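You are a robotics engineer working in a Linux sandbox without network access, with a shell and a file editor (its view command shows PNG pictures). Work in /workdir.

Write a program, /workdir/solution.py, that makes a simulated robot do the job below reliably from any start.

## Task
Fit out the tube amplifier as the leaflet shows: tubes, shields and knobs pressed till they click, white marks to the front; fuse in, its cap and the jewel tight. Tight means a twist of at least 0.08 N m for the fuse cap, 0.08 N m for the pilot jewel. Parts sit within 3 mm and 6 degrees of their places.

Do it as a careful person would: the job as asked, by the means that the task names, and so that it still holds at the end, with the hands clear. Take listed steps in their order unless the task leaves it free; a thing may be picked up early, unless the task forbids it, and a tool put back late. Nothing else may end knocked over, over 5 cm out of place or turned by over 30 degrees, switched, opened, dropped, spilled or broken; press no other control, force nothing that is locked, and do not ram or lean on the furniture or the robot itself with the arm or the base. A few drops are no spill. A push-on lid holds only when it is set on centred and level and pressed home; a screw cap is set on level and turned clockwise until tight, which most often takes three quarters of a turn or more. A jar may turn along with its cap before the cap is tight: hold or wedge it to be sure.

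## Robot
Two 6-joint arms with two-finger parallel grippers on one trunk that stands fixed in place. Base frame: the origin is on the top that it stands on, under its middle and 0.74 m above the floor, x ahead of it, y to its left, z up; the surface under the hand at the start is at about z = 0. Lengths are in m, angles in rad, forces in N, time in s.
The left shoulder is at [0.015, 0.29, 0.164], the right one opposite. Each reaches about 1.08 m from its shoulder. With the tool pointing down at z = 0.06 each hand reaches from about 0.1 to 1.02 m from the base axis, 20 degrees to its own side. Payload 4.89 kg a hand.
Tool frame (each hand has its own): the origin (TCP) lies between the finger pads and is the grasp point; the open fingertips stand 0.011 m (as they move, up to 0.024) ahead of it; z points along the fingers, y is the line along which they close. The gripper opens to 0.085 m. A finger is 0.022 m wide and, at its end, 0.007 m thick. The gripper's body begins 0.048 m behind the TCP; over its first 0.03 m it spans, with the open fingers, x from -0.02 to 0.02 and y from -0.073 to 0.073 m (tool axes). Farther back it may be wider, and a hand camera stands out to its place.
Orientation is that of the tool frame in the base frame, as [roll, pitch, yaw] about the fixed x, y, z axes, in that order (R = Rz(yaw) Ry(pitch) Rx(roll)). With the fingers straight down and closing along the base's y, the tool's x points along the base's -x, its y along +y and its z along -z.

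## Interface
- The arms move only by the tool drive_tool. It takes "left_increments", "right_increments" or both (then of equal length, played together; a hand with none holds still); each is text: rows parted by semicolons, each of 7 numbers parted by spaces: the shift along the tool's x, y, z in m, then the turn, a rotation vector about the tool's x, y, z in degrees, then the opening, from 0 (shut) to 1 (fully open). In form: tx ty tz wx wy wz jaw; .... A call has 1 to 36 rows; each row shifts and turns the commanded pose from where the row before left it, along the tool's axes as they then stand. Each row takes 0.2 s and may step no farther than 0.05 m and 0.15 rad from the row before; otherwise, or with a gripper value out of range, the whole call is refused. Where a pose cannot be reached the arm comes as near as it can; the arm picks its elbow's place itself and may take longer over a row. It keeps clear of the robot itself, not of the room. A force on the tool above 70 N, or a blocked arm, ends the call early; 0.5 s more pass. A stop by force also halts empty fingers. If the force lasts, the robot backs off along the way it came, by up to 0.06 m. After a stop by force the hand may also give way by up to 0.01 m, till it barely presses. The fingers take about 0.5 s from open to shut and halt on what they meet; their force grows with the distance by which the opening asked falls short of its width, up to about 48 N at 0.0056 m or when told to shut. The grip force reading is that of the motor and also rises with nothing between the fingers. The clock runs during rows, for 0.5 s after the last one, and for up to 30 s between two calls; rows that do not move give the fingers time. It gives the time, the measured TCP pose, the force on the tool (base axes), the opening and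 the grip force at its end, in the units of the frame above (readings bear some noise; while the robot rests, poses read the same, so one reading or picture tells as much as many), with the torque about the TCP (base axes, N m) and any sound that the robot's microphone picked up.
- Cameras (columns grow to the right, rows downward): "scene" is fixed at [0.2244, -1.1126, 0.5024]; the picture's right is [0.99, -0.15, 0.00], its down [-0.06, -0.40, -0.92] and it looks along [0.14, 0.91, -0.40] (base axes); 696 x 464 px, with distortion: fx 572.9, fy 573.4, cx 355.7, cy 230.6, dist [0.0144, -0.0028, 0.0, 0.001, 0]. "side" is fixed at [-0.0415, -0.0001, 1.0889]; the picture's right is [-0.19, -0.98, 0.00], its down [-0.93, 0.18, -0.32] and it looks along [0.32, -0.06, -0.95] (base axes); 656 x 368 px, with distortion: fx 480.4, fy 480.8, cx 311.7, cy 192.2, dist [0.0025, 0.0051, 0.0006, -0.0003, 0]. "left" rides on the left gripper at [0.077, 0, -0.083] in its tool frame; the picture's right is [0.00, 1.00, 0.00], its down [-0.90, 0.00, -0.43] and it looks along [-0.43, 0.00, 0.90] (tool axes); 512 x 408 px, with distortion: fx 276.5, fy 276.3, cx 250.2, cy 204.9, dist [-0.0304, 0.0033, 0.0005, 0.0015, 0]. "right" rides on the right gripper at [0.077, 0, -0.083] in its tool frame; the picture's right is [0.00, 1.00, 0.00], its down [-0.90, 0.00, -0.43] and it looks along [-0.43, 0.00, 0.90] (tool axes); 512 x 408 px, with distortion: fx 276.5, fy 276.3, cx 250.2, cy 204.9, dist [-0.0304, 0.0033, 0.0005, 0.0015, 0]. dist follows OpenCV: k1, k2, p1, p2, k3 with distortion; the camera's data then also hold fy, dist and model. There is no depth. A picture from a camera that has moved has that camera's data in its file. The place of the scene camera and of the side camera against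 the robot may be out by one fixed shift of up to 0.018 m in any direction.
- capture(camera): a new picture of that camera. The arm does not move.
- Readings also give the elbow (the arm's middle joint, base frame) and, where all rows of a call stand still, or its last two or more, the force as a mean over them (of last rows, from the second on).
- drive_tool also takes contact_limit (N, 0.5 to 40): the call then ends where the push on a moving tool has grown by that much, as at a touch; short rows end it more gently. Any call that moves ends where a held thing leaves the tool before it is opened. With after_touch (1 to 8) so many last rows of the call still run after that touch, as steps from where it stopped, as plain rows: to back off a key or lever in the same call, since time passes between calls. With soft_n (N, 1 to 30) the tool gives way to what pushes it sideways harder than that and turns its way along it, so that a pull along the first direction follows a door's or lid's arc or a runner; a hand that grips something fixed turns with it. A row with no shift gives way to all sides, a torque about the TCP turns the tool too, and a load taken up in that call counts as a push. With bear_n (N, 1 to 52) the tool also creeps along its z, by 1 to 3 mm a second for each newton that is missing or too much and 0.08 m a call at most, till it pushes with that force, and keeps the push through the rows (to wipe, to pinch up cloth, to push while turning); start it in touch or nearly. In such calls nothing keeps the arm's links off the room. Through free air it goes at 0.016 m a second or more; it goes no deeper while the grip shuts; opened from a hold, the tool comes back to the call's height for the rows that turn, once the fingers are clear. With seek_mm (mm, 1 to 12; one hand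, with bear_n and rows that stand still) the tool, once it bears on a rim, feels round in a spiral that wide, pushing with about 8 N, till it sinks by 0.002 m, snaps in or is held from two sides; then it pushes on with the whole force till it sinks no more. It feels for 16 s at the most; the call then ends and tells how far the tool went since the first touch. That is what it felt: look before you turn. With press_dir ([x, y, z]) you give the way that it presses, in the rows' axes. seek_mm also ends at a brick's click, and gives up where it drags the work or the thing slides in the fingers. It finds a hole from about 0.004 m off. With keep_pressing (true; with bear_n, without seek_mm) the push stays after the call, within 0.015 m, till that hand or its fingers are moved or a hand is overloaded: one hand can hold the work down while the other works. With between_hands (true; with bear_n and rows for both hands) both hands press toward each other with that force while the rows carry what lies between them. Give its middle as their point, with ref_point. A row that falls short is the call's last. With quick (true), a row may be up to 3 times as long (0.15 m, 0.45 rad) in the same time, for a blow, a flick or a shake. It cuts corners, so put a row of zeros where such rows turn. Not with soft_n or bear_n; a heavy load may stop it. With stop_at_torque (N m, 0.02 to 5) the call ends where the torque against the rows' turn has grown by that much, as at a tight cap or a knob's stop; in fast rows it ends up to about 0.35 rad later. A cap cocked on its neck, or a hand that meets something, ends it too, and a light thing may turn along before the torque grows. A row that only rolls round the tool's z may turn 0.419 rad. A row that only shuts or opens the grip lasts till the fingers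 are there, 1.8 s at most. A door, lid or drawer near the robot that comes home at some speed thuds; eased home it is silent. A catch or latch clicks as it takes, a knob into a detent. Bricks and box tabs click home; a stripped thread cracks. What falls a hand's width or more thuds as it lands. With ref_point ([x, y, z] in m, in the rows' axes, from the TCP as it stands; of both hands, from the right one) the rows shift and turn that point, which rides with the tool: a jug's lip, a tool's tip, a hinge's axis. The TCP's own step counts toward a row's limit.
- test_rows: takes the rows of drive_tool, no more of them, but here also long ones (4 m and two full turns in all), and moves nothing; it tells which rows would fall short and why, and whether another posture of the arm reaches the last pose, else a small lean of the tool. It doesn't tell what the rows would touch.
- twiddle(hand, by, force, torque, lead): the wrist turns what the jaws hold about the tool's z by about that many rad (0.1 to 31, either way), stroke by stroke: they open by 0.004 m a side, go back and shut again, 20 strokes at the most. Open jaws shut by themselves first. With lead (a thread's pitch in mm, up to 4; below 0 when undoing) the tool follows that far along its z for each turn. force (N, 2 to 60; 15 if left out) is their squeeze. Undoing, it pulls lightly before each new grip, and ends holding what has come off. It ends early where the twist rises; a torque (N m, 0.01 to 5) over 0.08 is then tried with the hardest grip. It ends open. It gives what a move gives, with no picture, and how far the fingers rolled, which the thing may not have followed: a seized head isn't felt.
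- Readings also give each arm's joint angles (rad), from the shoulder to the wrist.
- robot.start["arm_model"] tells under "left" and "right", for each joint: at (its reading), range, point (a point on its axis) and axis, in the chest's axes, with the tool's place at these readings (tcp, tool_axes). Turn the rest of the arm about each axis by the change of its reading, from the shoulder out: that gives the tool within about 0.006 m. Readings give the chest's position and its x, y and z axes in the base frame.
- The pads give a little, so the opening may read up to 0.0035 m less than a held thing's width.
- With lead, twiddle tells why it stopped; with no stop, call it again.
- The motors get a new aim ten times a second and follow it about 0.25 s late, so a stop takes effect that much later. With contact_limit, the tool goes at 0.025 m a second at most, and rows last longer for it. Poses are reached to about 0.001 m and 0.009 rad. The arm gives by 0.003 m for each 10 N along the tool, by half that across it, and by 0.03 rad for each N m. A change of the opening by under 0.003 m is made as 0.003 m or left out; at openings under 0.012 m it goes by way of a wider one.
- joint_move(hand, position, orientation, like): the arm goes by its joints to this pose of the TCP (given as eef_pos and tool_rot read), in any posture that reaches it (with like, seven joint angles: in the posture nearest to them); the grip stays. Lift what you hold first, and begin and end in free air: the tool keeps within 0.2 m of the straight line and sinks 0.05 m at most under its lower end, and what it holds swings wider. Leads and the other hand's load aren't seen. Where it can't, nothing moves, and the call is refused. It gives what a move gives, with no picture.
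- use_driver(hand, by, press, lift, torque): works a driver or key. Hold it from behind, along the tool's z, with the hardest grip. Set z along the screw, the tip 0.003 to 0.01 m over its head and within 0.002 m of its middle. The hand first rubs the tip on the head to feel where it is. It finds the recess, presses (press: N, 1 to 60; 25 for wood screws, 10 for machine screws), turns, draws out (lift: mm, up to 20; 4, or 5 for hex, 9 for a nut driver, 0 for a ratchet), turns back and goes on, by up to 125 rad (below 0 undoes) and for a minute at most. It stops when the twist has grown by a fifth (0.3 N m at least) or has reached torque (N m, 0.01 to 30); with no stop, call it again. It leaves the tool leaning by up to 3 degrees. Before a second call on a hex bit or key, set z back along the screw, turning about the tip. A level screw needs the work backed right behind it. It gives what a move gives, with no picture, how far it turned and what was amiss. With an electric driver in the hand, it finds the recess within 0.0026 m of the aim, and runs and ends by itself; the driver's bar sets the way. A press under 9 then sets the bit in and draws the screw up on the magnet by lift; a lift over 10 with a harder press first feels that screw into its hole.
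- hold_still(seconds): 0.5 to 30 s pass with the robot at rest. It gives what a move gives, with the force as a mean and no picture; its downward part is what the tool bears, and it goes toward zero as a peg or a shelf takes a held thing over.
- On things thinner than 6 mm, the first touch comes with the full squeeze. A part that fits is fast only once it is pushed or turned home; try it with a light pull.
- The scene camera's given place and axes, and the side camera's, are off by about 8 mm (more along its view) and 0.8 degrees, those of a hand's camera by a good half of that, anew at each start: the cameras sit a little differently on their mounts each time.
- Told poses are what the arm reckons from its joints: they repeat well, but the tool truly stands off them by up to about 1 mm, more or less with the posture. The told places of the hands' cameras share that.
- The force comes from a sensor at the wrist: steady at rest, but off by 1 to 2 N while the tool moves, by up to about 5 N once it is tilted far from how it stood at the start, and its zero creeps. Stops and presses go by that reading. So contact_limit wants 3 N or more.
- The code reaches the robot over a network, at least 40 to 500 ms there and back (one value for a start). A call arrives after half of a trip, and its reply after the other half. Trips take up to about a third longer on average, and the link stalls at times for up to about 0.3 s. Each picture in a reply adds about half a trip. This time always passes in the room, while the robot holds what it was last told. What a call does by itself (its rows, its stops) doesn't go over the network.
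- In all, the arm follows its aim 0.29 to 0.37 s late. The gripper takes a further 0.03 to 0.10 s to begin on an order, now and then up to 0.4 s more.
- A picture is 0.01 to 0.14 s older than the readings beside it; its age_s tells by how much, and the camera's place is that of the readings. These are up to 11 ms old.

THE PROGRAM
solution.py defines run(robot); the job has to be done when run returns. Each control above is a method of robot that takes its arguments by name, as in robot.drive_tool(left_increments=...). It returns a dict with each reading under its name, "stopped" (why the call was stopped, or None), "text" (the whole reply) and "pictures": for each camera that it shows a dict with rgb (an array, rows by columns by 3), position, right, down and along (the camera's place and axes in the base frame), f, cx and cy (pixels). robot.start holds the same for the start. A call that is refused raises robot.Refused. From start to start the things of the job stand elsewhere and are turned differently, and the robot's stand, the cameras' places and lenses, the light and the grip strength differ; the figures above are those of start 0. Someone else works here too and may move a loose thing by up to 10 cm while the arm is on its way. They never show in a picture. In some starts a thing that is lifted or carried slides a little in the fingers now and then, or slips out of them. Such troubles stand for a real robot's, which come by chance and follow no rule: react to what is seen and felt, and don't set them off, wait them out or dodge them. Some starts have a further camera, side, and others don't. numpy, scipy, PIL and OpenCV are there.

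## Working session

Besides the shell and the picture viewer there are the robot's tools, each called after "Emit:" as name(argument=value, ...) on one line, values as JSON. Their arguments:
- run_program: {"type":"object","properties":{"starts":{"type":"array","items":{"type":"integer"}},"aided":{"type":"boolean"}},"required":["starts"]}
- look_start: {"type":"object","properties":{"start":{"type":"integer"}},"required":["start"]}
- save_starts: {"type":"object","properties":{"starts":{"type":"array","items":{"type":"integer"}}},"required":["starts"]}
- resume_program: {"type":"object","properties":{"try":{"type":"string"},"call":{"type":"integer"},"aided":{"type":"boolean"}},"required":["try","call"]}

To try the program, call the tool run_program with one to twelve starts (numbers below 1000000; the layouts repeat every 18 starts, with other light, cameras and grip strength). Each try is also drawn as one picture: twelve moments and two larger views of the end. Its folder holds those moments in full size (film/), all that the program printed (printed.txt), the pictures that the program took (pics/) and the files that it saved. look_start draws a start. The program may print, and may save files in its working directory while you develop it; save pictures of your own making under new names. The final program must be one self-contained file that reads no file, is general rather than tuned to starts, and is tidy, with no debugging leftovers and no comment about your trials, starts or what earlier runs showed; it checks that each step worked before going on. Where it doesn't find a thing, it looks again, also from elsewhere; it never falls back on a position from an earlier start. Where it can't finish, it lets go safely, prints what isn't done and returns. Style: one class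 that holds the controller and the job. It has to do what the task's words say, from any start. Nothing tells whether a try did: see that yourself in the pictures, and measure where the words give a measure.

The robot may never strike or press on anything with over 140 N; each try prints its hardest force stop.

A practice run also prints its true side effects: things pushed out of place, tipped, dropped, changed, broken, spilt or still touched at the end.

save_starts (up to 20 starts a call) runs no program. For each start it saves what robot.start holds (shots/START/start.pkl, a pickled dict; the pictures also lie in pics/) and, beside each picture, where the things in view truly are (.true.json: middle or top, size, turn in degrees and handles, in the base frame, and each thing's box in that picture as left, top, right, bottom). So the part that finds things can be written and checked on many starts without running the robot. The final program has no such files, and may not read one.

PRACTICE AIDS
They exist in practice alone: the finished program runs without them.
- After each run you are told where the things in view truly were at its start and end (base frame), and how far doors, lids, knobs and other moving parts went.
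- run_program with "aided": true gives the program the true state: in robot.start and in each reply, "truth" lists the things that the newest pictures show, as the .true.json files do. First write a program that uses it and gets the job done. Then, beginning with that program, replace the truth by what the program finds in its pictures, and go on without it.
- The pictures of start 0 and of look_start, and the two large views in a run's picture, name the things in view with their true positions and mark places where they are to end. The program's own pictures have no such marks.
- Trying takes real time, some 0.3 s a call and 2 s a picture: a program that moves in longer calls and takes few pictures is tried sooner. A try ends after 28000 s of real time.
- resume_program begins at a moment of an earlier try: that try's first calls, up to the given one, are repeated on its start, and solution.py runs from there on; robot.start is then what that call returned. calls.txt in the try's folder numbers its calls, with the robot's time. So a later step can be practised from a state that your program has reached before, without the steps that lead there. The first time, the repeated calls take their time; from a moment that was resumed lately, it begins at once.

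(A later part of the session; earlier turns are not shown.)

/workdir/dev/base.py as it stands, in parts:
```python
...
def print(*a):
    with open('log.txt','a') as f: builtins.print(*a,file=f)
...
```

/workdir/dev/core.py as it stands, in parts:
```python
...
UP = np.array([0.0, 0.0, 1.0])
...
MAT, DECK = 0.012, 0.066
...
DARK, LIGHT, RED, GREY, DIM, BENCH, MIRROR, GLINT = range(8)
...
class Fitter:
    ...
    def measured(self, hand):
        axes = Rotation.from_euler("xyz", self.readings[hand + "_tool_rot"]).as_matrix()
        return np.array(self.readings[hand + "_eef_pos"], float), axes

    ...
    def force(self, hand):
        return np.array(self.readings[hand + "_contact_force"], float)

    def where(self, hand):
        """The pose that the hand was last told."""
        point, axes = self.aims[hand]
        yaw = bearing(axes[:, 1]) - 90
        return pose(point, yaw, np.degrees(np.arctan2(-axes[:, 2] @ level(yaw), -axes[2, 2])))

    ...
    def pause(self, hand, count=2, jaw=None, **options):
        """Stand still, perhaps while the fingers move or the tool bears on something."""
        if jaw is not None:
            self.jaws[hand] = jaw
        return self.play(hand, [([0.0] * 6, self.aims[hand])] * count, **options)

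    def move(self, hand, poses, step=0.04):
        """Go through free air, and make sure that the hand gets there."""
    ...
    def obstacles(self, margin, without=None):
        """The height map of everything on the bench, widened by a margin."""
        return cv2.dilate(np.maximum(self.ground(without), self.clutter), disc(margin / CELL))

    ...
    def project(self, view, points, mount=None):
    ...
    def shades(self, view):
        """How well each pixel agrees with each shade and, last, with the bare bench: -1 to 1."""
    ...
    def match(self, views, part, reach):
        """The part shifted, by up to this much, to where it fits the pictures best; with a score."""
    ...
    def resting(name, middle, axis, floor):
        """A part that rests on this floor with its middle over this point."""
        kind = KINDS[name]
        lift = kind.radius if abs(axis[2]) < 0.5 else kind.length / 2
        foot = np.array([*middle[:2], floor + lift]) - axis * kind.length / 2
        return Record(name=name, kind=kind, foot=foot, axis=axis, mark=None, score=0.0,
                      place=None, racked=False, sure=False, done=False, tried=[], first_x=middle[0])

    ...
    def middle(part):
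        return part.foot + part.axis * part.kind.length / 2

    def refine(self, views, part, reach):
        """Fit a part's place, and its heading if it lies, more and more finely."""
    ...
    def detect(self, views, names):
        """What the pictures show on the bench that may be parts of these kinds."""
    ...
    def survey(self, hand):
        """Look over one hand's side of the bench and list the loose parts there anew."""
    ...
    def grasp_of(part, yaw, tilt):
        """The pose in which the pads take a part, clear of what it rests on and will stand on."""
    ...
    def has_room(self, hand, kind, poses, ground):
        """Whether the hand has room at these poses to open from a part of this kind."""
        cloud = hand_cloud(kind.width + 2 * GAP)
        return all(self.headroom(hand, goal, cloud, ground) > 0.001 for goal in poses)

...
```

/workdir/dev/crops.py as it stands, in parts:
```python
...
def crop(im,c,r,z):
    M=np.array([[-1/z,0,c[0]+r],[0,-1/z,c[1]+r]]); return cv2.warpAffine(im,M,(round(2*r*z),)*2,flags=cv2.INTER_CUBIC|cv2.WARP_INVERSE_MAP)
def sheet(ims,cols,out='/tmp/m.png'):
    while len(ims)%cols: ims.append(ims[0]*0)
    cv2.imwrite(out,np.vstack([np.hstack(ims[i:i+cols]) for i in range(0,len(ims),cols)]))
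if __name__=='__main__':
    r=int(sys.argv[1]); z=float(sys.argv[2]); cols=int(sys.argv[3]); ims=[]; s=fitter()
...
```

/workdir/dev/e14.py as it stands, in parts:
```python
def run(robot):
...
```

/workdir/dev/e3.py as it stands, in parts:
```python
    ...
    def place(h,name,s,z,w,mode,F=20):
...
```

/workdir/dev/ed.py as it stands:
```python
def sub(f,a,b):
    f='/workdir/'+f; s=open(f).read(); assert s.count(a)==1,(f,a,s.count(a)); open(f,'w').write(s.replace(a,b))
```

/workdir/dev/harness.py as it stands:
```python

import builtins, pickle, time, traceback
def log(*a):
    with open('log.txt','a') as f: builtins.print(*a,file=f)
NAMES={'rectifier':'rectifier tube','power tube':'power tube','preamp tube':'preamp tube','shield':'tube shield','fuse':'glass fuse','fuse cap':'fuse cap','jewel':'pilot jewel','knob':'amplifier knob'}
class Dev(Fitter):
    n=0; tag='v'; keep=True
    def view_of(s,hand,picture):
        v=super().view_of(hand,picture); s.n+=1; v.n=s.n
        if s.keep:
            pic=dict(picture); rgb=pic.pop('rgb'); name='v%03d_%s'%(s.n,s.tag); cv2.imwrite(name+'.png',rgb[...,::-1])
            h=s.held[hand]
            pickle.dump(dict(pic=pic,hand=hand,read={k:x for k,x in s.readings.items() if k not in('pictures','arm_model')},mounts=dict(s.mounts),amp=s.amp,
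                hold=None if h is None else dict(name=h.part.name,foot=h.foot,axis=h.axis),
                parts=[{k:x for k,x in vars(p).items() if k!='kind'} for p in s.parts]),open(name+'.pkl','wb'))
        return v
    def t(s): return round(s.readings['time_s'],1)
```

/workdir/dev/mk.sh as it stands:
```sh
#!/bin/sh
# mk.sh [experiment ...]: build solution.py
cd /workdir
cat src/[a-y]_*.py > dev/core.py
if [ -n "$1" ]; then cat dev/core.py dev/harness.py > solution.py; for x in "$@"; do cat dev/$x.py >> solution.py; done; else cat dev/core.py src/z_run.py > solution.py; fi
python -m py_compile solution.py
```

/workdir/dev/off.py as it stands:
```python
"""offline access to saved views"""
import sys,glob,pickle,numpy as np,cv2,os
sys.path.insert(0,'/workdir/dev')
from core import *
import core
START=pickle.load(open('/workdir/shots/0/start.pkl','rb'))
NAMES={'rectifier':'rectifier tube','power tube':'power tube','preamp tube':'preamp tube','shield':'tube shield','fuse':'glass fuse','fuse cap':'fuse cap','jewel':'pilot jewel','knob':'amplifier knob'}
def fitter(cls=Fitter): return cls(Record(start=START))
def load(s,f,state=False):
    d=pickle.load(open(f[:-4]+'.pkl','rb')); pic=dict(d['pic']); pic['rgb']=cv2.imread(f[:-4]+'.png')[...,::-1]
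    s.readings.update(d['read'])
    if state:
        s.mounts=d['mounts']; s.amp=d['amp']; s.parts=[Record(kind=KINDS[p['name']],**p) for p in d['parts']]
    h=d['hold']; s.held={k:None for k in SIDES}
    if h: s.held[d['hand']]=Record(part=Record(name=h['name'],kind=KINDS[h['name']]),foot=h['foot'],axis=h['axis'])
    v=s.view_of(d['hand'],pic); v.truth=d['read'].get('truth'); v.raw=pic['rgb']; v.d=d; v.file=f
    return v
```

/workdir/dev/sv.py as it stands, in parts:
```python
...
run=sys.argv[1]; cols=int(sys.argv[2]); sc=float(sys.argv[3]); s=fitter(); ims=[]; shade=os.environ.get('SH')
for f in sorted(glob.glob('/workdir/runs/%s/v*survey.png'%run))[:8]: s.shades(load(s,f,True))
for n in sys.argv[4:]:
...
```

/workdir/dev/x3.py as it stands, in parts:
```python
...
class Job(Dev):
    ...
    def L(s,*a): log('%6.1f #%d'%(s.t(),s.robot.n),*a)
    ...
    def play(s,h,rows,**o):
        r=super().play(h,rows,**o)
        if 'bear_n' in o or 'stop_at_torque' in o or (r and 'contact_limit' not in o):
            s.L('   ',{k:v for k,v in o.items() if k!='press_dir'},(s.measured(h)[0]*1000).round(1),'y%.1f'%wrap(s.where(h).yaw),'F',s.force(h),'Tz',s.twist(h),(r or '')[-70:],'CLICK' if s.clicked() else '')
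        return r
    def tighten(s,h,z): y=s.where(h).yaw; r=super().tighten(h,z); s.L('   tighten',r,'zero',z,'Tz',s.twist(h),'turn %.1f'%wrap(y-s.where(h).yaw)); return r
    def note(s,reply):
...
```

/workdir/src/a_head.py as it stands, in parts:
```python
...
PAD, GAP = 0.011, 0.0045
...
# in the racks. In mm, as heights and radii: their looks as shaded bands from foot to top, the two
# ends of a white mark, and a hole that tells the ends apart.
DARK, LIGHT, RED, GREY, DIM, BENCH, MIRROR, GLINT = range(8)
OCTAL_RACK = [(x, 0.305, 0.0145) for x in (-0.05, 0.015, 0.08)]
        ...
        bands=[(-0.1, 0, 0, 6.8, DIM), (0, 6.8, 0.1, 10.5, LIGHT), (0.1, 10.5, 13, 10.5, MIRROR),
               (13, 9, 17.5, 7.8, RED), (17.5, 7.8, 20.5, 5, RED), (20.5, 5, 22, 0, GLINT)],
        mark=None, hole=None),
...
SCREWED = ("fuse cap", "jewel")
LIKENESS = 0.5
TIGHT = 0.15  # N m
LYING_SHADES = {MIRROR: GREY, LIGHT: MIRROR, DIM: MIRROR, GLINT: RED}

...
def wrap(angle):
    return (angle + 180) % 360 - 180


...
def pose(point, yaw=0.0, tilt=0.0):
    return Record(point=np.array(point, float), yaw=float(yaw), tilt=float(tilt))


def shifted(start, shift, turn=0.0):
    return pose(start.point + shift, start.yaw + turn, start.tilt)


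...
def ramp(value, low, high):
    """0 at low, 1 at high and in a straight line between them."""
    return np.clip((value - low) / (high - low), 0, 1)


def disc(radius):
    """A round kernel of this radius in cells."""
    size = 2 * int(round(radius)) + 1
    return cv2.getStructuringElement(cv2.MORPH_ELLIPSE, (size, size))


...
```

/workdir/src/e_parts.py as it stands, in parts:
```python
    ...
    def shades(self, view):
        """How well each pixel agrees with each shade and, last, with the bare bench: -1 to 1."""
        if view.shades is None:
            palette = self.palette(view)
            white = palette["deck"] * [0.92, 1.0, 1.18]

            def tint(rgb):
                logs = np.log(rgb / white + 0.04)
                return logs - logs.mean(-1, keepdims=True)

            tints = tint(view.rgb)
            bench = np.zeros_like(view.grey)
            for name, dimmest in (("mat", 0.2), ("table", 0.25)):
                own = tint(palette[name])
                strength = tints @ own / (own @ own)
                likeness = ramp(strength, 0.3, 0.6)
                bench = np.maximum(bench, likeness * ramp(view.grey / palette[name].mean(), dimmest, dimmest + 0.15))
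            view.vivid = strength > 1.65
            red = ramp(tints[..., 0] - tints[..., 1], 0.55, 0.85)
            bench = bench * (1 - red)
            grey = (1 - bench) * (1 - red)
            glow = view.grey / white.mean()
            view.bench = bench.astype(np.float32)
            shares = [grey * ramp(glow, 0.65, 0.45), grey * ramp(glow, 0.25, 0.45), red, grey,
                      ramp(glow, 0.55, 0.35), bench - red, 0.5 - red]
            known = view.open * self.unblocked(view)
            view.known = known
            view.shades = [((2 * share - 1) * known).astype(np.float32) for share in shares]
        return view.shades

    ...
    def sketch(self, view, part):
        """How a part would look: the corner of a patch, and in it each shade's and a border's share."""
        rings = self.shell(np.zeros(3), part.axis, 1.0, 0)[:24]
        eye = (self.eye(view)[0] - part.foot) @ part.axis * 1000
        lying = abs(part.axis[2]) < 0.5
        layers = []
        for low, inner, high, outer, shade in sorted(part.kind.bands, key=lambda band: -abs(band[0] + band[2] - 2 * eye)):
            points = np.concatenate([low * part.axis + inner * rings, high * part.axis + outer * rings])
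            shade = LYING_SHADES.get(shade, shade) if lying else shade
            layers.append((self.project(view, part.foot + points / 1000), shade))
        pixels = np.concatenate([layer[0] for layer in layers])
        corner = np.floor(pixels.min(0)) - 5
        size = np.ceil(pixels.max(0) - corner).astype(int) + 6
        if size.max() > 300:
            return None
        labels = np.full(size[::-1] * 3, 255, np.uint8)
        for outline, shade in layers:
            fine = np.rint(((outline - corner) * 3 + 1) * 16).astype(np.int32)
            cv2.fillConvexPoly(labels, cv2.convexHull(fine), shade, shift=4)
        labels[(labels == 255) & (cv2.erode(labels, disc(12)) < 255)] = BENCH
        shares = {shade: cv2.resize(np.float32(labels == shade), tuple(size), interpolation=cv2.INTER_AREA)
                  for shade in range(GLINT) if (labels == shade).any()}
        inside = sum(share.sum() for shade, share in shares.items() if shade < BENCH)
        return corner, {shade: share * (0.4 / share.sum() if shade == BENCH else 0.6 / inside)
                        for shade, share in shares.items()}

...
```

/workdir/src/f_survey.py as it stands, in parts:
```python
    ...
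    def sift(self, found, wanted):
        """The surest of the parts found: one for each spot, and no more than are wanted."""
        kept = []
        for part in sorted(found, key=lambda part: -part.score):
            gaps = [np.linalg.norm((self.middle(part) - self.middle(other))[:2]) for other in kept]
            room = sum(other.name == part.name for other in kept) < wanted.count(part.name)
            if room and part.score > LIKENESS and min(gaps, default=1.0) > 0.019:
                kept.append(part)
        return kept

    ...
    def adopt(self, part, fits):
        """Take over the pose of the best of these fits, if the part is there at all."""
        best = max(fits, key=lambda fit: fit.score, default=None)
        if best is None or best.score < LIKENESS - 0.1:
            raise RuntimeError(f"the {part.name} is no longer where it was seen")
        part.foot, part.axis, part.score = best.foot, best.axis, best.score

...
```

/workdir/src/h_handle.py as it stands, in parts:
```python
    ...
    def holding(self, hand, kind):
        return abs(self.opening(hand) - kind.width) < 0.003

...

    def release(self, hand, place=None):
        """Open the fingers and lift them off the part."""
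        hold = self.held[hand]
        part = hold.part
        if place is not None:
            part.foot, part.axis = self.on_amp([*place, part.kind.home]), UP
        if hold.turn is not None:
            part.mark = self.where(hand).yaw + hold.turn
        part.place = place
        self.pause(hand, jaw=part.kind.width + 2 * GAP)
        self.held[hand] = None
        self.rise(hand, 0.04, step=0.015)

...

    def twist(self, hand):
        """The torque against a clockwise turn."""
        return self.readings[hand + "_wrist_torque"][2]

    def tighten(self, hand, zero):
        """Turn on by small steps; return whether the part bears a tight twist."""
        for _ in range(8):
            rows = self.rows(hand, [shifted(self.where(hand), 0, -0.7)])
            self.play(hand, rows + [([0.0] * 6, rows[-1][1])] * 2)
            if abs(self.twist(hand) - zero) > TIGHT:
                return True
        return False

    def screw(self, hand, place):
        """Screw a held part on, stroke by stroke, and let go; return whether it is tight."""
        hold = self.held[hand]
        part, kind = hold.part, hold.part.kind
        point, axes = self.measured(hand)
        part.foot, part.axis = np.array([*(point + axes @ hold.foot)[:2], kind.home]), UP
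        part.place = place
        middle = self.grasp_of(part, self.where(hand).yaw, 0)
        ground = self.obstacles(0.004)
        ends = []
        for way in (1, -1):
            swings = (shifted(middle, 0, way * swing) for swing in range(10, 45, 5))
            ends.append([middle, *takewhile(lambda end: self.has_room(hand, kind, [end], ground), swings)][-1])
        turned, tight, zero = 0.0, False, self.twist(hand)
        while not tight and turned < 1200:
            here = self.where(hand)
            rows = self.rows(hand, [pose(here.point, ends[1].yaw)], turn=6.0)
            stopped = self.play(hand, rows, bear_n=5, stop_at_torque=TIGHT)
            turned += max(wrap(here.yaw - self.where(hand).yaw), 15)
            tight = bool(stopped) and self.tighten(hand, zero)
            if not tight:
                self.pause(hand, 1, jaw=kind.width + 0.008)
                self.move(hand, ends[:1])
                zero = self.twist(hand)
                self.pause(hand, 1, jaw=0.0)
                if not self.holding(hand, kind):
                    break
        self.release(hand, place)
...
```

```bash
cd /workdir/dev
cat > t9.py <<'E'
"""t9.py run first last: survey detection on saved views"""
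from crops import *
INV={v:k for k,v in NAMES.items()}; R=['shield','knob','fuse cap','jewel']
s=fitter(); run=sys.argv[1]
vs=[load(s,glob.glob('../runs/%s/v%03d_*.png'%(run,n))[0],True) for n in range(int(sys.argv[2]),int(sys.argv[3])+1)]; s.parts=[]
F=s.detect(vs,R)
for t in {(t['name'],*t['centre']):t for v in vs for t in v.truth if INV.get(t['name']) in R}.values():
    print(t['name'],t['centre'],t['tilt'],[(p.name,p.axis.round(1).tolist(),round(p.foot[2],3),round(p.score,2)) for p in F if np.linalg.norm(s.middle(p)[:2]-t['centre'][:2])<.025])
    if t['name']=='pilot jewel':
        p=s.resting('jewel',np.array(t['centre']),UP,MAT); print('   at truth',[round(s.match([v],p,.004).score,2) for v in vs],round(s.refine(vs,p,.004).score,2))
        ims=[]
        for v in vs:
            c=s.project(v,np.array(t['centre'])); s.shades(v)
            ims+=[crop(v.raw[...,::-1].copy(),c,25,5),crop(np.uint8(127+127*np.dstack([v.shades[DARK],v.shades[BENCH],v.shades[RED]])),c,25,5)]
        sheet(ims[::2]+ims[1::2],len(vs),'/tmp/j%s.png'%run[-1])
E
python t9.py 025_start7 15 20; python t9.py 025_start5 15 20; ls ../runs/025_start5 | grep survey.png | head -10; rm -f /tmp/m.png; python -c "
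import cv2,numpy as np; cv2.imwrite('/tmp/m.png',np.vstack([cv2.imread('/tmp/j7.png'),cv2.imread('/tmp/j5.png')]))"
```

```text
tube shield [0.425, -0.225, 0.04] 0 [('shield', [0.0, 0.0, 1.0], np.float64(0.012), np.float64(0.92)), ('shield', [-0.8, 0.6, 0.0], np.float64(0.027), np.float64(0.28)), ('shield', [-0.8, 0.6, 0.0], np.float64(0.027), np.float64(0.28))]
tube shield [0.359, -0.225, 0.04] 0 [('shield', [0.0, 0.0, 1.0], np.float64(0.012), np.float64(0.91)), ('shield', [-0.8, 0.6, 0.0], np.float64(0.027), np.float64(0.27)), ('shield', [-0.8, 0.5, 0.0], np.float64(0.027), np.float64(0.27))]
tube shield [0.293, -0.225, 0.04] 0 [('shield', [0.0, 0.0, 1.0], np.float64(0.012), np.float64(0.91)), ('shield', [1.0, -0.2, 0.0], np.float64(0.027), np.float64(0.27)), ('shield', [-0.7, 0.7, 0.0], np.float64(0.027), np.float64(0.24))]
fuse cap [0.367, -0.3, 0.025] 0 [('fuse cap', [0.0, 0.0, 1.0], np.float64(0.012), np.float64(0.72)), ('fuse cap', [-0.8, 0.6, 0.0], np.float64(0.023), np.float64(0.54)), ('fuse cap', [-0.8, 0.6, 0.0], np.float64(0.023), np.float64(0.54)), ('fuse cap', [0.0, 0.0, 1.0], np.float64(0.012), np.float64(0.72)), ('jewel', [0.6, 0.8, 0.0], np.float64(0.023), np.float64(0.54)), ('jewel', [0.8, 0.6, 0.0], np.float64(0.023), np.float64(0.53))]
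pilot jewel [0.329, -0.348, 0.023] 0 [('jewel', [0.0, 0.0, 1.0], np.float64(0.012), np.float64(0.49)), ('jewel', [0.0, 0.0, 1.0], np.float64(0.012), np.float64(0.49)), ('jewel', [0.0, 0.0, 1.0], np.float64(0.012), np.float64(0.49))]
   at truth [np.float64(0.39), np.float64(0.44), np.float64(0.44), np.float64(0.62), np.float64(0.32), np.float64(0.74)] 0.48
amplifier knob [0.225, -0.225, 0.022] 0 [('knob', [0.0, 0.0, 1.0], np.float64(0.012), np.float64(0.73)), ('jewel', [-0.6, 0.8, 0.0], np.float64(0.023), np.float64(0.57)), ('jewel', [-0.6, 0.8, 0.0], np.float64(0.023), np.float64(0.56)), ('knob', [0.0, 0.0, 1.0], np.float64(0.012), np.float64(0.73)), ('jewel', [-0.6, 0.8, 0.0], np.float64(0.023), np.float64(0.57)), ('fuse cap', [0.0, 0.0, 1.0], np.float64(0.012), np.float64(0.56)), ('knob', [0.0, 0.0, 1.0], np.float64(0.012), np.float64(0.73)), ('jewel', [-0.6, 0.8, 0.0], np.float64(0.023), np.float64(0.57)), ('fuse cap', [0.0, 0.0, 1.0], np.float64(0.012), np.float64(0.56)), ('knob', [0.0, 0.0, 1.0], np.float64(0.012), np.float64(0.73)), ('fuse cap', [0.0, 0.0, 1.0], np.float64(0.012), np.float64(0.56)), ('fuse cap', [-0.7, 0.7, 0.0], np.float64(0.023), np.float64(0.51))]
amplifier knob [0.31, -0.3, 0.022] 0 [('knob', [0.0, 0.0, 1.0], np.float64(0.012), np.float64(0.78)), ('jewel', [-0.6, 0.8, 0.0], np.float64(0.023), np.float64(0.46)), ('jewel', [-0.8, 0.6, 0.0], np.float64(0.023), np.float64(0.44)), ('knob', [0.0, 0.0, 1.0], np.float64(0.012), np.float64(0.78)), ('fuse cap', [0.0, 0.0, 1.0], np.float64(0.012), np.float64(0.49)), ('jewel', [-0.2, 1.0, 0.0], np.float64(0.023), np.float64(0.47)), ('knob', [0.0, 0.0, 1.0], np.float64(0.012), np.float64(0.77)), ('fuse cap', [0.0, 0.0, 1.0], np.float64(0.012), np.float64(0.49)), ('fuse cap', [-0.4, 0.9, 0.0], np.float64(0.023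), np.float64(0.47))]
amplifier knob [0.249, -0.3, 0.022] 0 [('knob', [0.0, 0.0, 1.0], np.float64(0.012), np.float64(0.74)), ('jewel', [-0.8, 0.6, 0.0], np.float64(0.023), np.float64(0.53)), ('jewel', [-0.9, 0.5, 0.0], np.float64(0.023), np.float64(0.53)), ('knob', [0.0, 0.0, 1.0], np.float64(0.012), np.float64(0.74)), ('jewel', [-0.9, 0.5, 0.0], np.float64(0.023), np.float64(0.53)), ('jewel', [-0.8, 0.5, 0.0], np.float64(0.023), np.float64(0.53)), ('knob', [0.0, 0.0, 1.0], np.float64(0.012), np.float64(0.74)), ('fuse cap', [0.0, 0.0, 1.0], np.float64(0.012), np.float64(0.52)), ('fuse cap', [-0.7, 0.7, 0.0], np.float64(0.023), np.float64(0.48))]
amplifier knob [0.188, -0.3, 0.022] 0 [('knob', [0.0, 0.0, 1.0], np.float64(0.012), np.float64(0.74)), ('fuse cap', [0.0, 0.0, 1.0], np.float64(0.012), np.float64(0.65)), ('fuse cap', [0.0, 1.0, 0.0], np.float64(0.023), np.float64(0.55)), ('knob', [0.0, 0.0, 1.0], np.float64(0.012), np.float64(0.75)), ('fuse cap', [0.0, 0.0, 1.0], np.float64(0.012), np.float64(0.65)), ('fuse cap', [-0.8, 0.5, 0.0], np.float64(0.023), np.float64(0.59)), ('knob', [0.0, 0.0, 1.0], np.float64(0.012), np.float64(0.75)), ('fuse cap', [0.0, 0.0, 1.0], np.float64(0.012), np.float64(0.65)), ('fuse cap', [-0.8, 0.5, 0.0], np.float64(0.023), np.float64(0.59)), ('knob', [0.0, 0.0, 1.0], np.float64(0.012), np.float64(0.74)), ('fuse cap', [0.0, 0.0, 1.0], np.float64(0.012), np.float64(0.66)), ('fuse cap', [-0.9, 0.5, 0.0], np.float64(0.023), np.float64(0.59))]
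tube shield [0.425, -0.225, 0.04] 0 [('shield', [0.0, 0.0, 1.0], np.float64(0.012), np.float64(0.92)), ('shield', [-0.8, 0.6, 0.0], np.float64(0.027), np.float64(0.27)), ('shield', [-0.7, 0.7, 0.0], np.float64(0.027), np.float64(0.26))]
tube shield [0.359, -0.225, 0.04] 0 [('shield', [0.0, 0.0, 1.0], np.float64(0.012), np.float64(0.9)), ('shield', [-0.8, 0.5, 0.0], np.float64(0.027), np.float64(0.28)), ('shield', [-0.8, 0.5, 0.0], np.float64(0.027), np.float64(0.29))]
tube shield [0.293, -0.225, 0.04] 0 [('shield', [0.0, 0.0, 1.0], np.float64(0.012), np.float64(0.89)), ('shield', [1.0, -0.2, 0.0], np.float64(0.027), np.float64(0.29)), ('shield', [-0.7, 0.7, 0.0], np.float64(0.027), np.float64(0.24))]
fuse cap [0.443, -0.348, 0.025] 0 [('fuse cap', [0.0, 0.0, 1.0], np.float64(0.012), np.float64(0.6)), ('jewel', [0.9, 0.4, 0.0], np.float64(0.023), np.float64(0.6)), ('jewel', [1.0, 0.1, 0.0], np.float64(0.023), np.float64(0.6)), ('jewel', [0.9, 0.4, 0.0], np.float64(0.023), np.float64(0.6)), ('fuse cap', [0.0, 0.0, 1.0], np.float64(0.012), np.float64(0.6)), ('jewel', [1.0, 0.0, 0.0], np.float64(0.023), np.float64(0.59))]
pilot jewel [0.369, -0.282, 0.023] 0 [('jewel', [0.0, 0.0, 1.0], np.float64(0.012), np.float64(0.5)), ('jewel', [0.0, 0.0, 1.0], np.float64(0.012), np.float64(0.51))]
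   at truth [np.float64(0.21), np.float64(0.59), np.float64(0.7), np.float64(0.6), np.float64(0.43), np.float64(0.65)] 0.51
amplifier knob [0.212, -0.211, 0.022] 0 [('knob', [0.0, 0.0, 1.0], np.float64(0.012), np.float64(0.78)), ('fuse cap', [0.0, 0.0, 1.0], np.float64(0.012), np.float64(0.59)), ('jewel', [-0.7, 0.7, 0.0], np.float64(0.023), np.float64(0.56)), ('knob', [0.0, 0.0, 1.0], np.float64(0.012), np.float64(0.78)), ('fuse cap', [0.0, 0.0, 1.0], np.float64(0.012), np.float64(0.59)), ('jewel', [-0.7, 0.7, 0.0], np.float64(0.023), np.float64(0.56)), ('knob', [0.0, 0.0, 1.0], np.float64(0.012), np.float64(0.78)), ('fuse cap', [0.0, 0.0, 1.0], np.float64(0.012), np.float64(0.59)), ('fuse cap', [-0.6, 0.8, 0.0], np.float64(0.023), np.float64(0.55))]
amplifier knob [0.31, -0.3, 0.022] 0 [('knob', [0.0, 0.0, 1.0], np.float64(0.012), np.float64(0.79)), ('jewel', [-0.7, 0.7, 0.0], np.float64(0.023), np.float64(0.42)), ('jewel', [-0.8, 0.6, 0.0], np.float64(0.023), np.float64(0.41)), ('knob', [0.0, 0.0, 1.0], np.float64(0.012), np.float64(0.79)), ('fuse cap', [-0.6, 0.8, 0.0], np.float64(0.023), np.float64(0.49)), ('fuse cap', [0.0, 0.0, 1.0], np.float64(0.012), np.float64(0.49)), ('knob', [0.0, 0.0, 1.0], np.float64(0.012), np.float64(0.79)), ('fuse cap', [0.0, 0.0, 1.0], np.float64(0.012), np.float64(0.49)), ('fuse cap', [-0.6, 0.8, 0.0], np.float64(0.023), np.float64(0.49))]
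amplifier knob [0.249, -0.3, 0.022] 0 [('knob', [0.0, 0.0, 1.0], np.float64(0.012), np.float64(0.79)), ('jewel', [-0.9, 0.5, 0.0], np.float64(0.023), np.float64(0.51)), ('jewel', [-0.9, 0.5, 0.0], np.float64(0.023), np.float64(0.5)), ('knob', [0.0, 0.0, 1.0], np.float64(0.012), np.float64(0.79)), ('fuse cap', [0.0, 0.0, 1.0], np.float64(0.012), np.float64(0.54)), ('fuse cap', [-0.5, 0.9, 0.0], np.float64(0.023), np.float64(0.51)), ('knob', [0.0, 0.0, 1.0], np.float64(0.012), np.float64(0.79)), ('fuse cap', [0.0, 0.0, 1.0], np.float64(0.012), np.float64(0.54)), ('fuse cap', [-0.5, 0.9, 0.0], np.float64(0.023), np.float64(0.51))]
amplifier knob [0.188, -0.3, 0.022] 0 [('knob', [0.0, 0.0, 1.0], np.float64(0.012), np.float64(0.79)), ('fuse cap', [0.0, 0.0, 1.0], np.float64(0.012), np.float64(0.66)), ('fuse cap', [-0.8, 0.6, 0.0], np.float64(0.023), np.float64(0.63)), ('knob', [0.0, 0.0, 1.0], np.float64(0.012), np.float64(0.78)), ('fuse cap', [0.0, 0.0, 1.0], np.float64(0.012), np.float64(0.66)), ('fuse cap', [-0.8, 0.6, 0.0], np.float64(0.023), np.float64(0.63)), ('knob', [0.0, 0.0, 1.0], np.float64(0.012), np.float64(0.79)), ('fuse cap', [0.0, 0.0, 1.0], np.float64(0.012), np.float64(0.66)), ('fuse cap', [-0.8, 0.6, 0.0], np.float64(0.023), np.float64(0.63))]
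v006_survey.png
v007_survey.png
v008_survey.png
v015_survey.png
v016_survey.png
v017_survey.png
v018_survey.png
v019_survey.png
v020_survey.png
v027_survey.png
```

View /tmp/m.png

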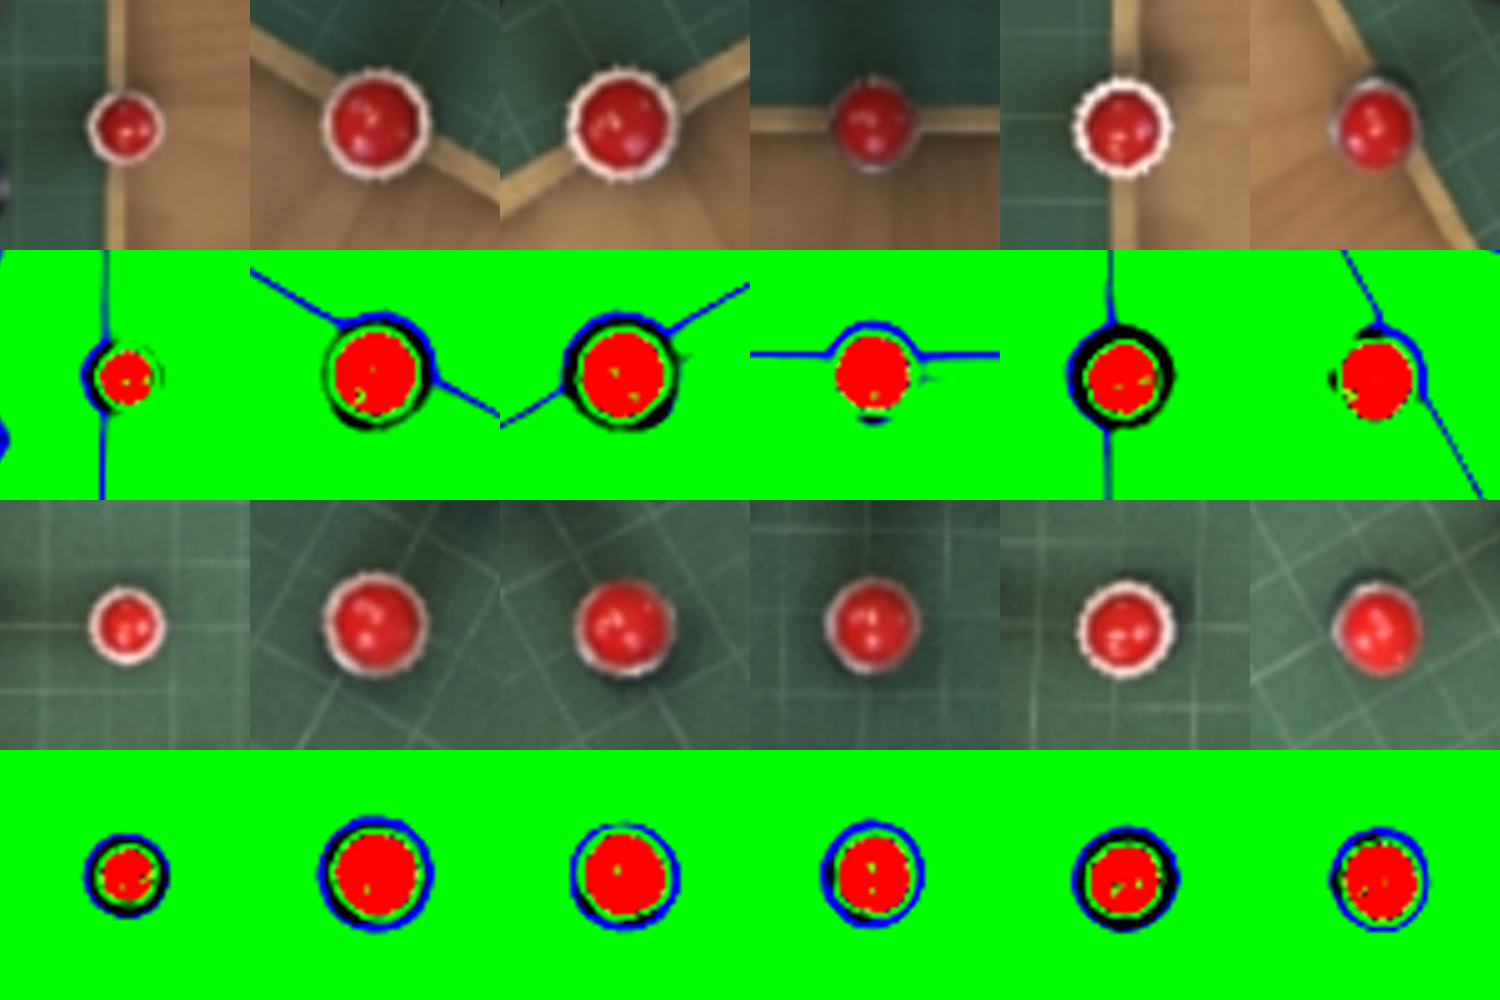

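```bash
cd /workdir/dev; cat > t1.py <<'E'
"""t1.py pattern...: right-hand survey detection on saved views"""
from crops import *
import time
from multiprocessing import Pool
INV={v:k for k,v in NAMES.items()}
R=['shield','knob','fuse cap','jewel']
def d(p): return '%s%s%.2f'%(p.name[0],'^v-'[0 if p.axis[2]>.5 else 1 if p.axis[2]<-.5 else 2],p.score)
def first_survey(s,run):
    vs=[]; last=None
    for f in sorted(glob.glob(run+'/v*survey.png')):
        n=int(os.path.basename(f)[1:4])
        if pickle.load(open(f[:-4]+'.pkl','rb'))['hand']!='right': continue
        if last is not None and n!=last+1: break
        vs.append(load(s,f,True)); last=n
        if len(vs)==8: break
    return vs
def one(run):
    s=fitter(); vs=first_survey(s,run); s.parts=[p for p in s.parts if getattr(p,'place',None)]
    if not vs: return ''
    T={}
    for v in vs:
        for t in v.truth or []:
            if INV.get(t['name']) in R: T={k:x for k,x in T.items() if np.hypot(k[0]-t['centre'][0],k[1]-t['centre'][1])>.018}; T[tuple(t['centre'][:2])]=t
    F=s.detect(vs,R); used=set(); out=[]
    for t in sorted(T.values(),key=lambda t:t['name']):
        near=sorted([(i,p) for i,p in enumerate(F) if np.linalg.norm(s.middle(p)[:2]-t['centre'][:2])<.025],key=lambda x:-x[1].score); used|={i for i,p in near}
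        if not near: out.append('MISS '+t['name']); continue
        p=near[0][1]; ok=p.name==INV[t['name']] and abs(np.degrees(np.arccos(p.axis[2]))-t['tilt'])<(30 if p.name=='jewel' else 30) 
        alt=[q for i,q in near if q.name!=p.name or abs(q.axis[2]-p.axis[2])>.5]
        err=np.linalg.norm(s.middle(p)[:2]-t['centre'][:2])*1000
        out.append(('' if ok else 'WRONG[%s T%d]'%(INV[t['name']],t['tilt']))+d(p)+('/%.1f'%err if err>2.5 else '')+('('+d(alt[0])+')' if alt and alt[0].score>p.score-.15 else ''))
    other=sorted([p for i,p in enumerate(F) if i not in used],key=lambda p:-p.score)
    return '%s n%d %s | %s'%(run[8:].replace('_start',':'),len(vs),' '.join(out),' '.join(d(p) for p in other[:2]))
if __name__=='__main__':
    runs=[r for a in sys.argv[1:] for r in sorted(glob.glob('../runs/'+a))]
    for line in Pool(2).imap(one,runs): print(line)
E
time python t1.py '022*' '024*' '025*'
```

```text
022:36 n3 k^0.76(f^0.63) k^0.81 k^0.80(f^0.69) k^0.78(f^0.70) f^0.81 j^0.67 s^0.93 s^0.89 s-0.81 | s-0.51 s-0.50
022:37 n3 k^0.79 k^0.82 k^0.81 k^0.78(f^0.68) f-0.72(f^0.63) j^0.62 s-0.82 s^0.88 s^0.88 | s-0.45 s-0.45
022:39 n3 k^0.76 k^0.82 k^0.80 k^0.77(f^0.66) WRONG[fuse cap T89]f^0.75(f-0.72) j^0.69 s^0.93 s^0.90 s^0.90 | s-0.54 s-0.54
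022:42 n3 k^0.78 k^0.83 k^0.81 k^0.78 f^0.79 jv0.66/2.5 s^0.92 s^0.80 s-0.77 | s-0.48 s-0.47
022:44 n3 k^0.74 k^0.82 k^0.79 k^0.77(f^0.68) f^0.73 j-0.70 s^0.89 s^0.86 s^0.88 | j-0.53 s-0.52
022:45 n3 k^0.78 k^0.82 k^0.82 k^0.80(f^0.68) f^0.71(j-0.63) jv0.88/3.1 s^0.93 s^0.92 s-0.84/2.7 | s-0.48 s-0.48
022:46 n3 k^0.78(f^0.64) k^0.82 k^0.80(f^0.66) k^0.77 f-0.68(f^0.62) j^0.60 s^0.92 s^0.89 s^0.90 | j-0.33 j-0.33
022:48 n3 k^0.75 k^0.72 k^0.73 k^0.75(f^0.63) f^0.60(j-0.50) j-0.76 s-0.84 s^0.91 s^0.90 | j^0.33 j^0.32
022:49 n3 k^0.78 k^0.83 k^0.81(f^0.69) k^0.76(f^0.67) WRONG[fuse cap T90]f^0.74(f-0.71) j^0.75 s^0.93 s-0.81/2.9 s^0.90 | s-0.53 s-0.53
022:51 n3 k^0.78 k^0.79 k^0.80 k^0.78 f^0.79 j-0.78 s^0.92 s-0.84/4.0 s-0.85 | s-0.49 s-0.48
024:0 n3 k^0.77(f^0.64) k^0.83 k^0.81(f^0.70) k^0.80(f^0.71) f^0.81 j^0.68 s^0.93 s^0.89 s-0.85 | s-0.50 s-0.50
024:7 n6 k^0.72 k^0.76 k^0.73 k^0.73(f^0.65) f^0.73 j^0.50 s^0.93 s^0.91 s^0.91 | s-0.51 s-0.51
025:5 n6 k^0.78 k^0.79 k^0.79 k^0.79(f^0.66) f^0.60(j-0.60) j^0.51 s^0.92 s^0.90 s^0.89 | s-0.60 s-0.58
025:7 n6 k^0.73 k^0.78 k^0.74 k^0.75(f^0.66) f^0.72 j^0.49 s^0.92 s^0.91 s^0.91 | s-0.51 s-0.51
real	0m59.869s
user	1m55.326s
sys	0m0.428s
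```

```bash
cd /workdir/dev; python - <<'E'
from ed import sub
sub('src/a_head.py','''               (13, 9, 17.5, 7.8, RED), (17.5, 7.8, 20.5, 5, RED), (20.5, 5, 22, 0, GLINT)],''','''               (13, 8.3, 17.5, 7.3, RED), (17.5, 7.3, 20.5, 4.6, RED), (20.5, 4.6, 22, 0, RED)],''')
sub('src/a_head.py','DARK, LIGHT, RED, GREY, DIM, BENCH, MIRROR, GLINT = range(8)','DARK, LIGHT, RED, GREY, DIM, BENCH, MIRROR = range(7)')
sub('src/a_head.py',', GLINT: RED}','}')
sub('src/e_parts.py','''            red = ramp(tints[..., 0] - tints[..., 1], 0.55, 0.85)
''','''            red = ramp(tints[..., 0] - tints[..., 1], 0.55, 0.85)
            red = cv2.morphologyEx(red.astype(np.float32), cv2.MORPH_CLOSE, disc(2))
''')
sub('src/e_parts.py','''                  for shade in range(GLINT) if (labels == shade).any()}
''','''                  for shade in range(MIRROR + 1) if (labels == shade).any()}
        if RED in shares:
            shares[RED] *= 3
''')
E
sh mk.sh x3; python t1.py '022*' '024*' '025*' | sed 's/k^0\.[0-9]*\((f^0\.[0-9]*)\)\? //g'
```

```text
022:36 n3 f^0.81 j^0.79 s^0.93 s^0.89 s-0.81 | j^0.56 j^0.54
022:37 n3 f-0.72(k^0.63) j^0.80 s-0.82 s^0.88 s^0.88 | j^0.55 j^0.53
022:39 n3 WRONG[fuse cap T89]f^0.75(f-0.72) j^0.81 s^0.93 s^0.90 s^0.90 | j^0.55 s-0.54
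022:42 n3 f^0.79 jv0.66/2.5 s^0.92 s^0.80 s-0.77 | j^0.56 j^0.56
022:44 n3 f^0.73 j-0.76 s^0.89 s^0.86 s^0.88 | j^0.55 j^0.55
022:45 n3 f^0.71(k^0.56) jv0.88/3.1 s^0.93 s^0.92 s-0.84/2.7 | j^0.54 j^0.53
022:46 n3 f-0.68 j^0.75 s^0.92 s^0.89 s^0.90 | j^0.57 j^0.55
022:48 n3 f^0.60(k^0.49) j-0.80 s-0.84 s^0.91 s^0.90 | j^0.56 j^0.53
022:49 n3 WRONG[fuse cap T90]f^0.74(f-0.71) j^0.85 s^0.93 s-0.81/2.9 s^0.90 | j^0.56 j^0.55
022:51 n3 f^0.79 j-0.78 s^0.92 s-0.84/4.0 s-0.85 | j^0.57 j^0.54
024:0 n3 f^0.81 j^0.81 s^0.93 s^0.89 s-0.85 | j^0.57 j^0.55
024:7 n6 f^0.73 j^0.73 s^0.93 s^0.91 s^0.91 | j^0.56 j^0.56
025:5 n6 f^0.60(k^0.47) j^0.71 s^0.92 s^0.90 s^0.89 | s-0.60 s-0.58
025:7 n6 f^0.72 j^0.73 s^0.92 s^0.91 s^0.91 | j^0.56 j^0.55
```

```bash
cd /workdir/dev; python - <<'E'
from ed import sub
import re
f='/workdir/src/a_head.py'; s=open(f).read()
vals=iter([.5,.5,.5,.65,.5,.5,.6,.6])
s=re.sub(r'(hole=(None|\([\d., ]+\)))\),',lambda m:'%s, likeness=%s),'%(m.group(1),next(vals)),s)
s=s.replace('LIKENESS = 0.5\n','').replace('''# ends of a white mark, and a hole that tells the ends apart.''','''# ends of a white mark, and a hole that tells the ends apart. Last, the score that counts as a find.''')
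s=s.replace('TIGHT = 0.15  # N m','SNUG, TIGHT, SEATED = 0.06, 0.11, 0.25  # twists, in N m')
open(f,'w').write(s)
sub('src/f_survey.py','part.score > LIKENESS and','part.score > part.kind.likeness and')
sub('src/f_survey.py','best.score < LIKENESS - 0.1','best.score < part.kind.likeness - 0.1')
s=open('/workdir/src/h_handle.py').read()
s=s[:s.index('    def twist(self, hand):')]+'''    def twist(self, hand):
        """The torque against a clockwise turn."""
        return self.readings[hand + "_wrist_torque"][2]

    def swing(self, hand, part):
        """The poses between which the hand has room to turn a part in its place."""
        middle = self.grasp_of(part, self.where(hand).yaw, 0)
        ground = self.obstacles(0.004)
        ends = []
        for way in (1, -1):
            swings = [shifted(middle, 0, way * angle) for angle in range(10, 45, 5)]
            free = takewhile(lambda end: self.has_room(hand, part.kind, [end], ground), swings)
            ends.append([swings[0], *free][-1])
        return ends

    def tighten(self, hand, last, zero):
        """Turn on by small steps, as far as a pose; return whether the part is tight by then."""
        twists = []
        while wrap(self.where(hand).yaw - last.yaw) > 2 and len(twists) < 9:
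            rows = self.rows(hand, [shifted(self.where(hand), 0, -3)], turn=1.5)
            self.play(hand, rows + [([0.0] * 6, rows[-1][1])])
            twists.append(self.twist(hand) - zero)
            if min(twists[-2:]) > SEATED:
                return True
        return len(twists) > 5 and min(twists[-4:]) > TIGHT

    def screw(self, hand, place):
        """Screw a held part on, stroke by stroke, and let go; return whether it is tight."""
        hold = self.held[hand]
        part, kind = hold.part, hold.part.kind
        point, axes = self.measured(hand)
        part.foot, part.axis = np.array([*(point + axes @ hold.foot)[:2], kind.home]), UP
        part.place = place
        first, last = self.swing(hand, part)
        snug, tight, zero = False, False, self.twist(hand)
        for _ in range(int(1500 / (first.yaw - last.yaw))):
            if snug:
                snug, tight = False, self.tighten(hand, last, zero)
            else:
                rows = self.rows(hand, [pose(self.where(hand).point, last.yaw)], turn=6.0)
                stopped = self.play(hand, rows, bear_n=4, stop_at_torque=0.2)
                snug = bool(stopped) or self.twist(hand) - zero > SNUG
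            if tight:
                break
            self.unclasp(hand, kind)
            self.move(hand, [first])
            zero = self.twist(hand)
            self.pause(hand, 1, jaw=0.0)
            if not self.holding(hand, kind):
                break
        self.release(hand, place)
        return tight

'''
open('/workdir/src/h_handle.py','w').write(s)
sub('src/h_handle.py','''    def release(self, hand, place=None):''','''    def unclasp(self, hand, kind):
        """Open the fingers; with the load gone, the hand stands where it was last told."""
        self.pause(hand, 2, jaw=kind.width + 2 * GAP)
        self.aims[hand] = self.measured(hand)[0], self.aims[hand][1]

    def release(self, hand, place=None):''')
sub('src/h_handle.py','''        self.pause(hand, jaw=part.kind.width + 2 * GAP)
        self.held[hand] = None''','''        self.unclasp(hand, part.kind)
        self.held[hand] = None''')
sub('dev/x3.py',"def tighten(s,h,z): y=s.where(h).yaw; r=super().tighten(h,z);","def tighten(s,h,l,z): y=s.where(h).yaw; r=super().tighten(h,l,z);")
sub('dev/x3.py',"""        if 'bear_n' in o or 'stop_at_torque' in o or (r and 'contact_limit' not in o):""","""        s.strokes=getattr(s,'strokes',0)+1 if o.get('bear_n')==4 else getattr(s,'strokes',0)*('contact_limit' not in o)
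        if o.get('bear_n')==4 and not r and s.strokes>1 and abs(s.twist(h))<.06 and np.abs(s.force(h)).max()<12: return r
        if 'bear_n' in o or 'stop_at_torque' in o or (r and 'contact_limit' not in o):""")
sub('dev/x3.py',"s.L('   tighten',r,","s.L('   tighten',r,'strokes',s.strokes,")
E
sh mk.sh x3 x4
```

```text
(no output)
```

Emit:
run_program(starts=[7,21], aided=true)

```text
start 7: the program ran to its end; ended at 1063 s after 625 calls; force stops 0; side effects: none; picture: runs/027_start7/film.png
truly, at the start (base frame, m): rectifier tube middle [0.26, 0.305, 0.052], turned -40.0 degrees; power tube middle [0.39, 0.305, 0.06], turned -150.0 degrees; power tube middle [0.325, 0.305, 0.06], turned -65.0 degrees; preamp tube middle [0.39, 0.235, 0.04], turned -90.0 degrees; tube shield middle [0.425, -0.225, 0.04], turned -90.0 degrees; preamp tube middle [0.325, 0.235, 0.04], turned -90.0 degrees; tube shield middle [0.359, -0.225, 0.04], turned -90.0 degrees; preamp tube middle [0.26, 0.235, 0.04], turned -90.0 degrees; tube shield middle [0.293, -0.225, 0.04], turned -90.0 degrees; fuse cap middle [0.367, -0.3, 0.025], turned -90.0 degrees; pilot jewel middle [0.329, -0.348, 0.023], turned -111.0 degrees; amplifier knob middle [0.225, -0.225, 0.022], turned -55.0 degrees; amplifier knob middle [0.31, -0.3, 0.022], turned -140.0 degrees; amplifier knob middle [0.249, -0.3, 0.022], turned -20.0 degrees; amplifier knob middle [0.188, -0.3, 0.022], turned -110.0 degrees; amplifier leaflet middle [0.592, -0.424, 0.133], turned -89.0 degrees
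truly, at the end (base frame, m): glass fuse middle [0.303, 0.132, 0.09], turned -146.0 degrees; rectifier tube middle [0.26, 0.305, 0.052], turned -40.0 degrees; power tube middle [0.39, 0.305, 0.06], turned -150.0 degrees; power tube middle [0.325, 0.305, 0.06], turned -65.0 degrees; preamp tube middle [0.39, 0.235, 0.04], turned -90.0 degrees; tube shield middle [0.425, -0.225, 0.04], turned -90.0 degrees; preamp tube middle [0.325, 0.235, 0.04], turned -90.0 degrees; tube shield middle [0.359, -0.225, 0.04], turned -90.0 degrees; preamp tube middle [0.26, 0.235, 0.04], turned -90.0 degrees; tube shield middle [0.293, -0.225, 0.04], turned -90.0 degrees; fuse cap middle [0.303, 0.133, 0.098], turned -90.0 degrees; pilot jewel middle [0.303, -0.131, 0.08], turned -96.0 degrees; amplifier knob middle [0.251, 0.032, 0.079], turned -87.0 degrees; amplifier knob middle [0.251, -0.092, 0.079], turned -87.0 degrees; amplifier knob middle [0.251, -0.03, 0.079], turned -88.0 degrees; amplifier knob middle [0.251, 0.094, 0.079], turned -90.0 degrees
The amplifier is fitted out.

start 21: the program ran to its end; ended at 1756 s after 1002 calls; force stops 0; side effects: none; picture: runs/027_start21/film.png
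truly, at the start (base frame, m): rectifier tube middle [0.26, 0.305, 0.052], turned -40.0 degrees; power tube middle [0.39, 0.305, 0.06], turned -150.0 degrees; power tube middle [0.325, 0.305, 0.06], turned -65.0 degrees; preamp tube middle [0.39, 0.235, 0.04], turned -90.0 degrees; tube shield middle [0.425, -0.225, 0.04], turned -90.0 degrees; preamp tube middle [0.325, 0.235, 0.04], turned -90.0 degrees; tube shield middle [0.359, -0.225, 0.04], turned -90.0 degrees; preamp tube middle [0.26, 0.235, 0.04], turned -90.0 degrees; tube shield middle [0.293, -0.225, 0.04], turned -90.0 degrees; fuse cap middle [0.348, -0.372, 0.01], turned 176.0 degrees; pilot jewel middle [0.444, -0.295, 0.023], turned 40.0 degrees; amplifier knob middle [0.218, -0.241, 0.022], turned 81.0 degrees; amplifier knob middle [0.304, -0.318, 0.022], turned -37.0 degrees; amplifier knob middle [0.249, -0.3, 0.022], turned -20.0 degrees; amplifier knob middle [0.188, -0.3, 0.022], turned -110.0 degrees; amplifier leaflet middle [0.59, -0.365, 0.133], turned -90.0 degrees
truly, at the end (base frame, m): glass fuse middle [0.302, 0.132, 0.09], turned -90.0 degrees; rectifier tube middle [0.26, 0.305, 0.052], turned -40.0 degrees; power tube middle [0.39, 0.305, 0.06], turned -150.0 degrees; power tube middle [0.325, 0.305, 0.06], turned -65.0 degrees; preamp tube middle [0.39, 0.235, 0.04], turned -90.0 degrees; tube shield middle [0.425, -0.225, 0.04], turned -90.0 degrees; preamp tube middle [0.325, 0.235, 0.04], turned -90.0 degrees; tube shield middle [0.359, -0.225, 0.04], turned -90.0 degrees; preamp tube middle [0.26, 0.235, 0.04], turned -90.0 degrees; tube shield middle [0.293, -0.225, 0.04], turned -90.0 degrees; fuse cap middle [0.302, 0.132, 0.098], turned 44.0 degrees; pilot jewel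 middle [0.426, -0.31, 0.023], turned 36.0 degrees; amplifier knob middle [0.218, -0.241, 0.022], turned 81.0 degrees; amplifier knob middle [0.304, -0.318, 0.022], turned -37.0 degrees; amplifier knob middle [0.249, -0.3, 0.022], turned -20.0 degrees; amplifier knob middle [0.188, -0.3, 0.022], turned -110.0 degrees
Looking again, since the jewel could not be stood up.
Looking again, since the jewel could not be stood up.
Looking again, since the jewel could not be stood up.
Looking again, since the jewel could not be stood up.
Looking again, since the jewel could not be stood up.
Gave up, since the jewel could not be stood up. Not fitted: 1 x rectifier, 2 x power tube, 3 x preamp tube, 3 x shield, 1 x jewel, 4 x knob.
```

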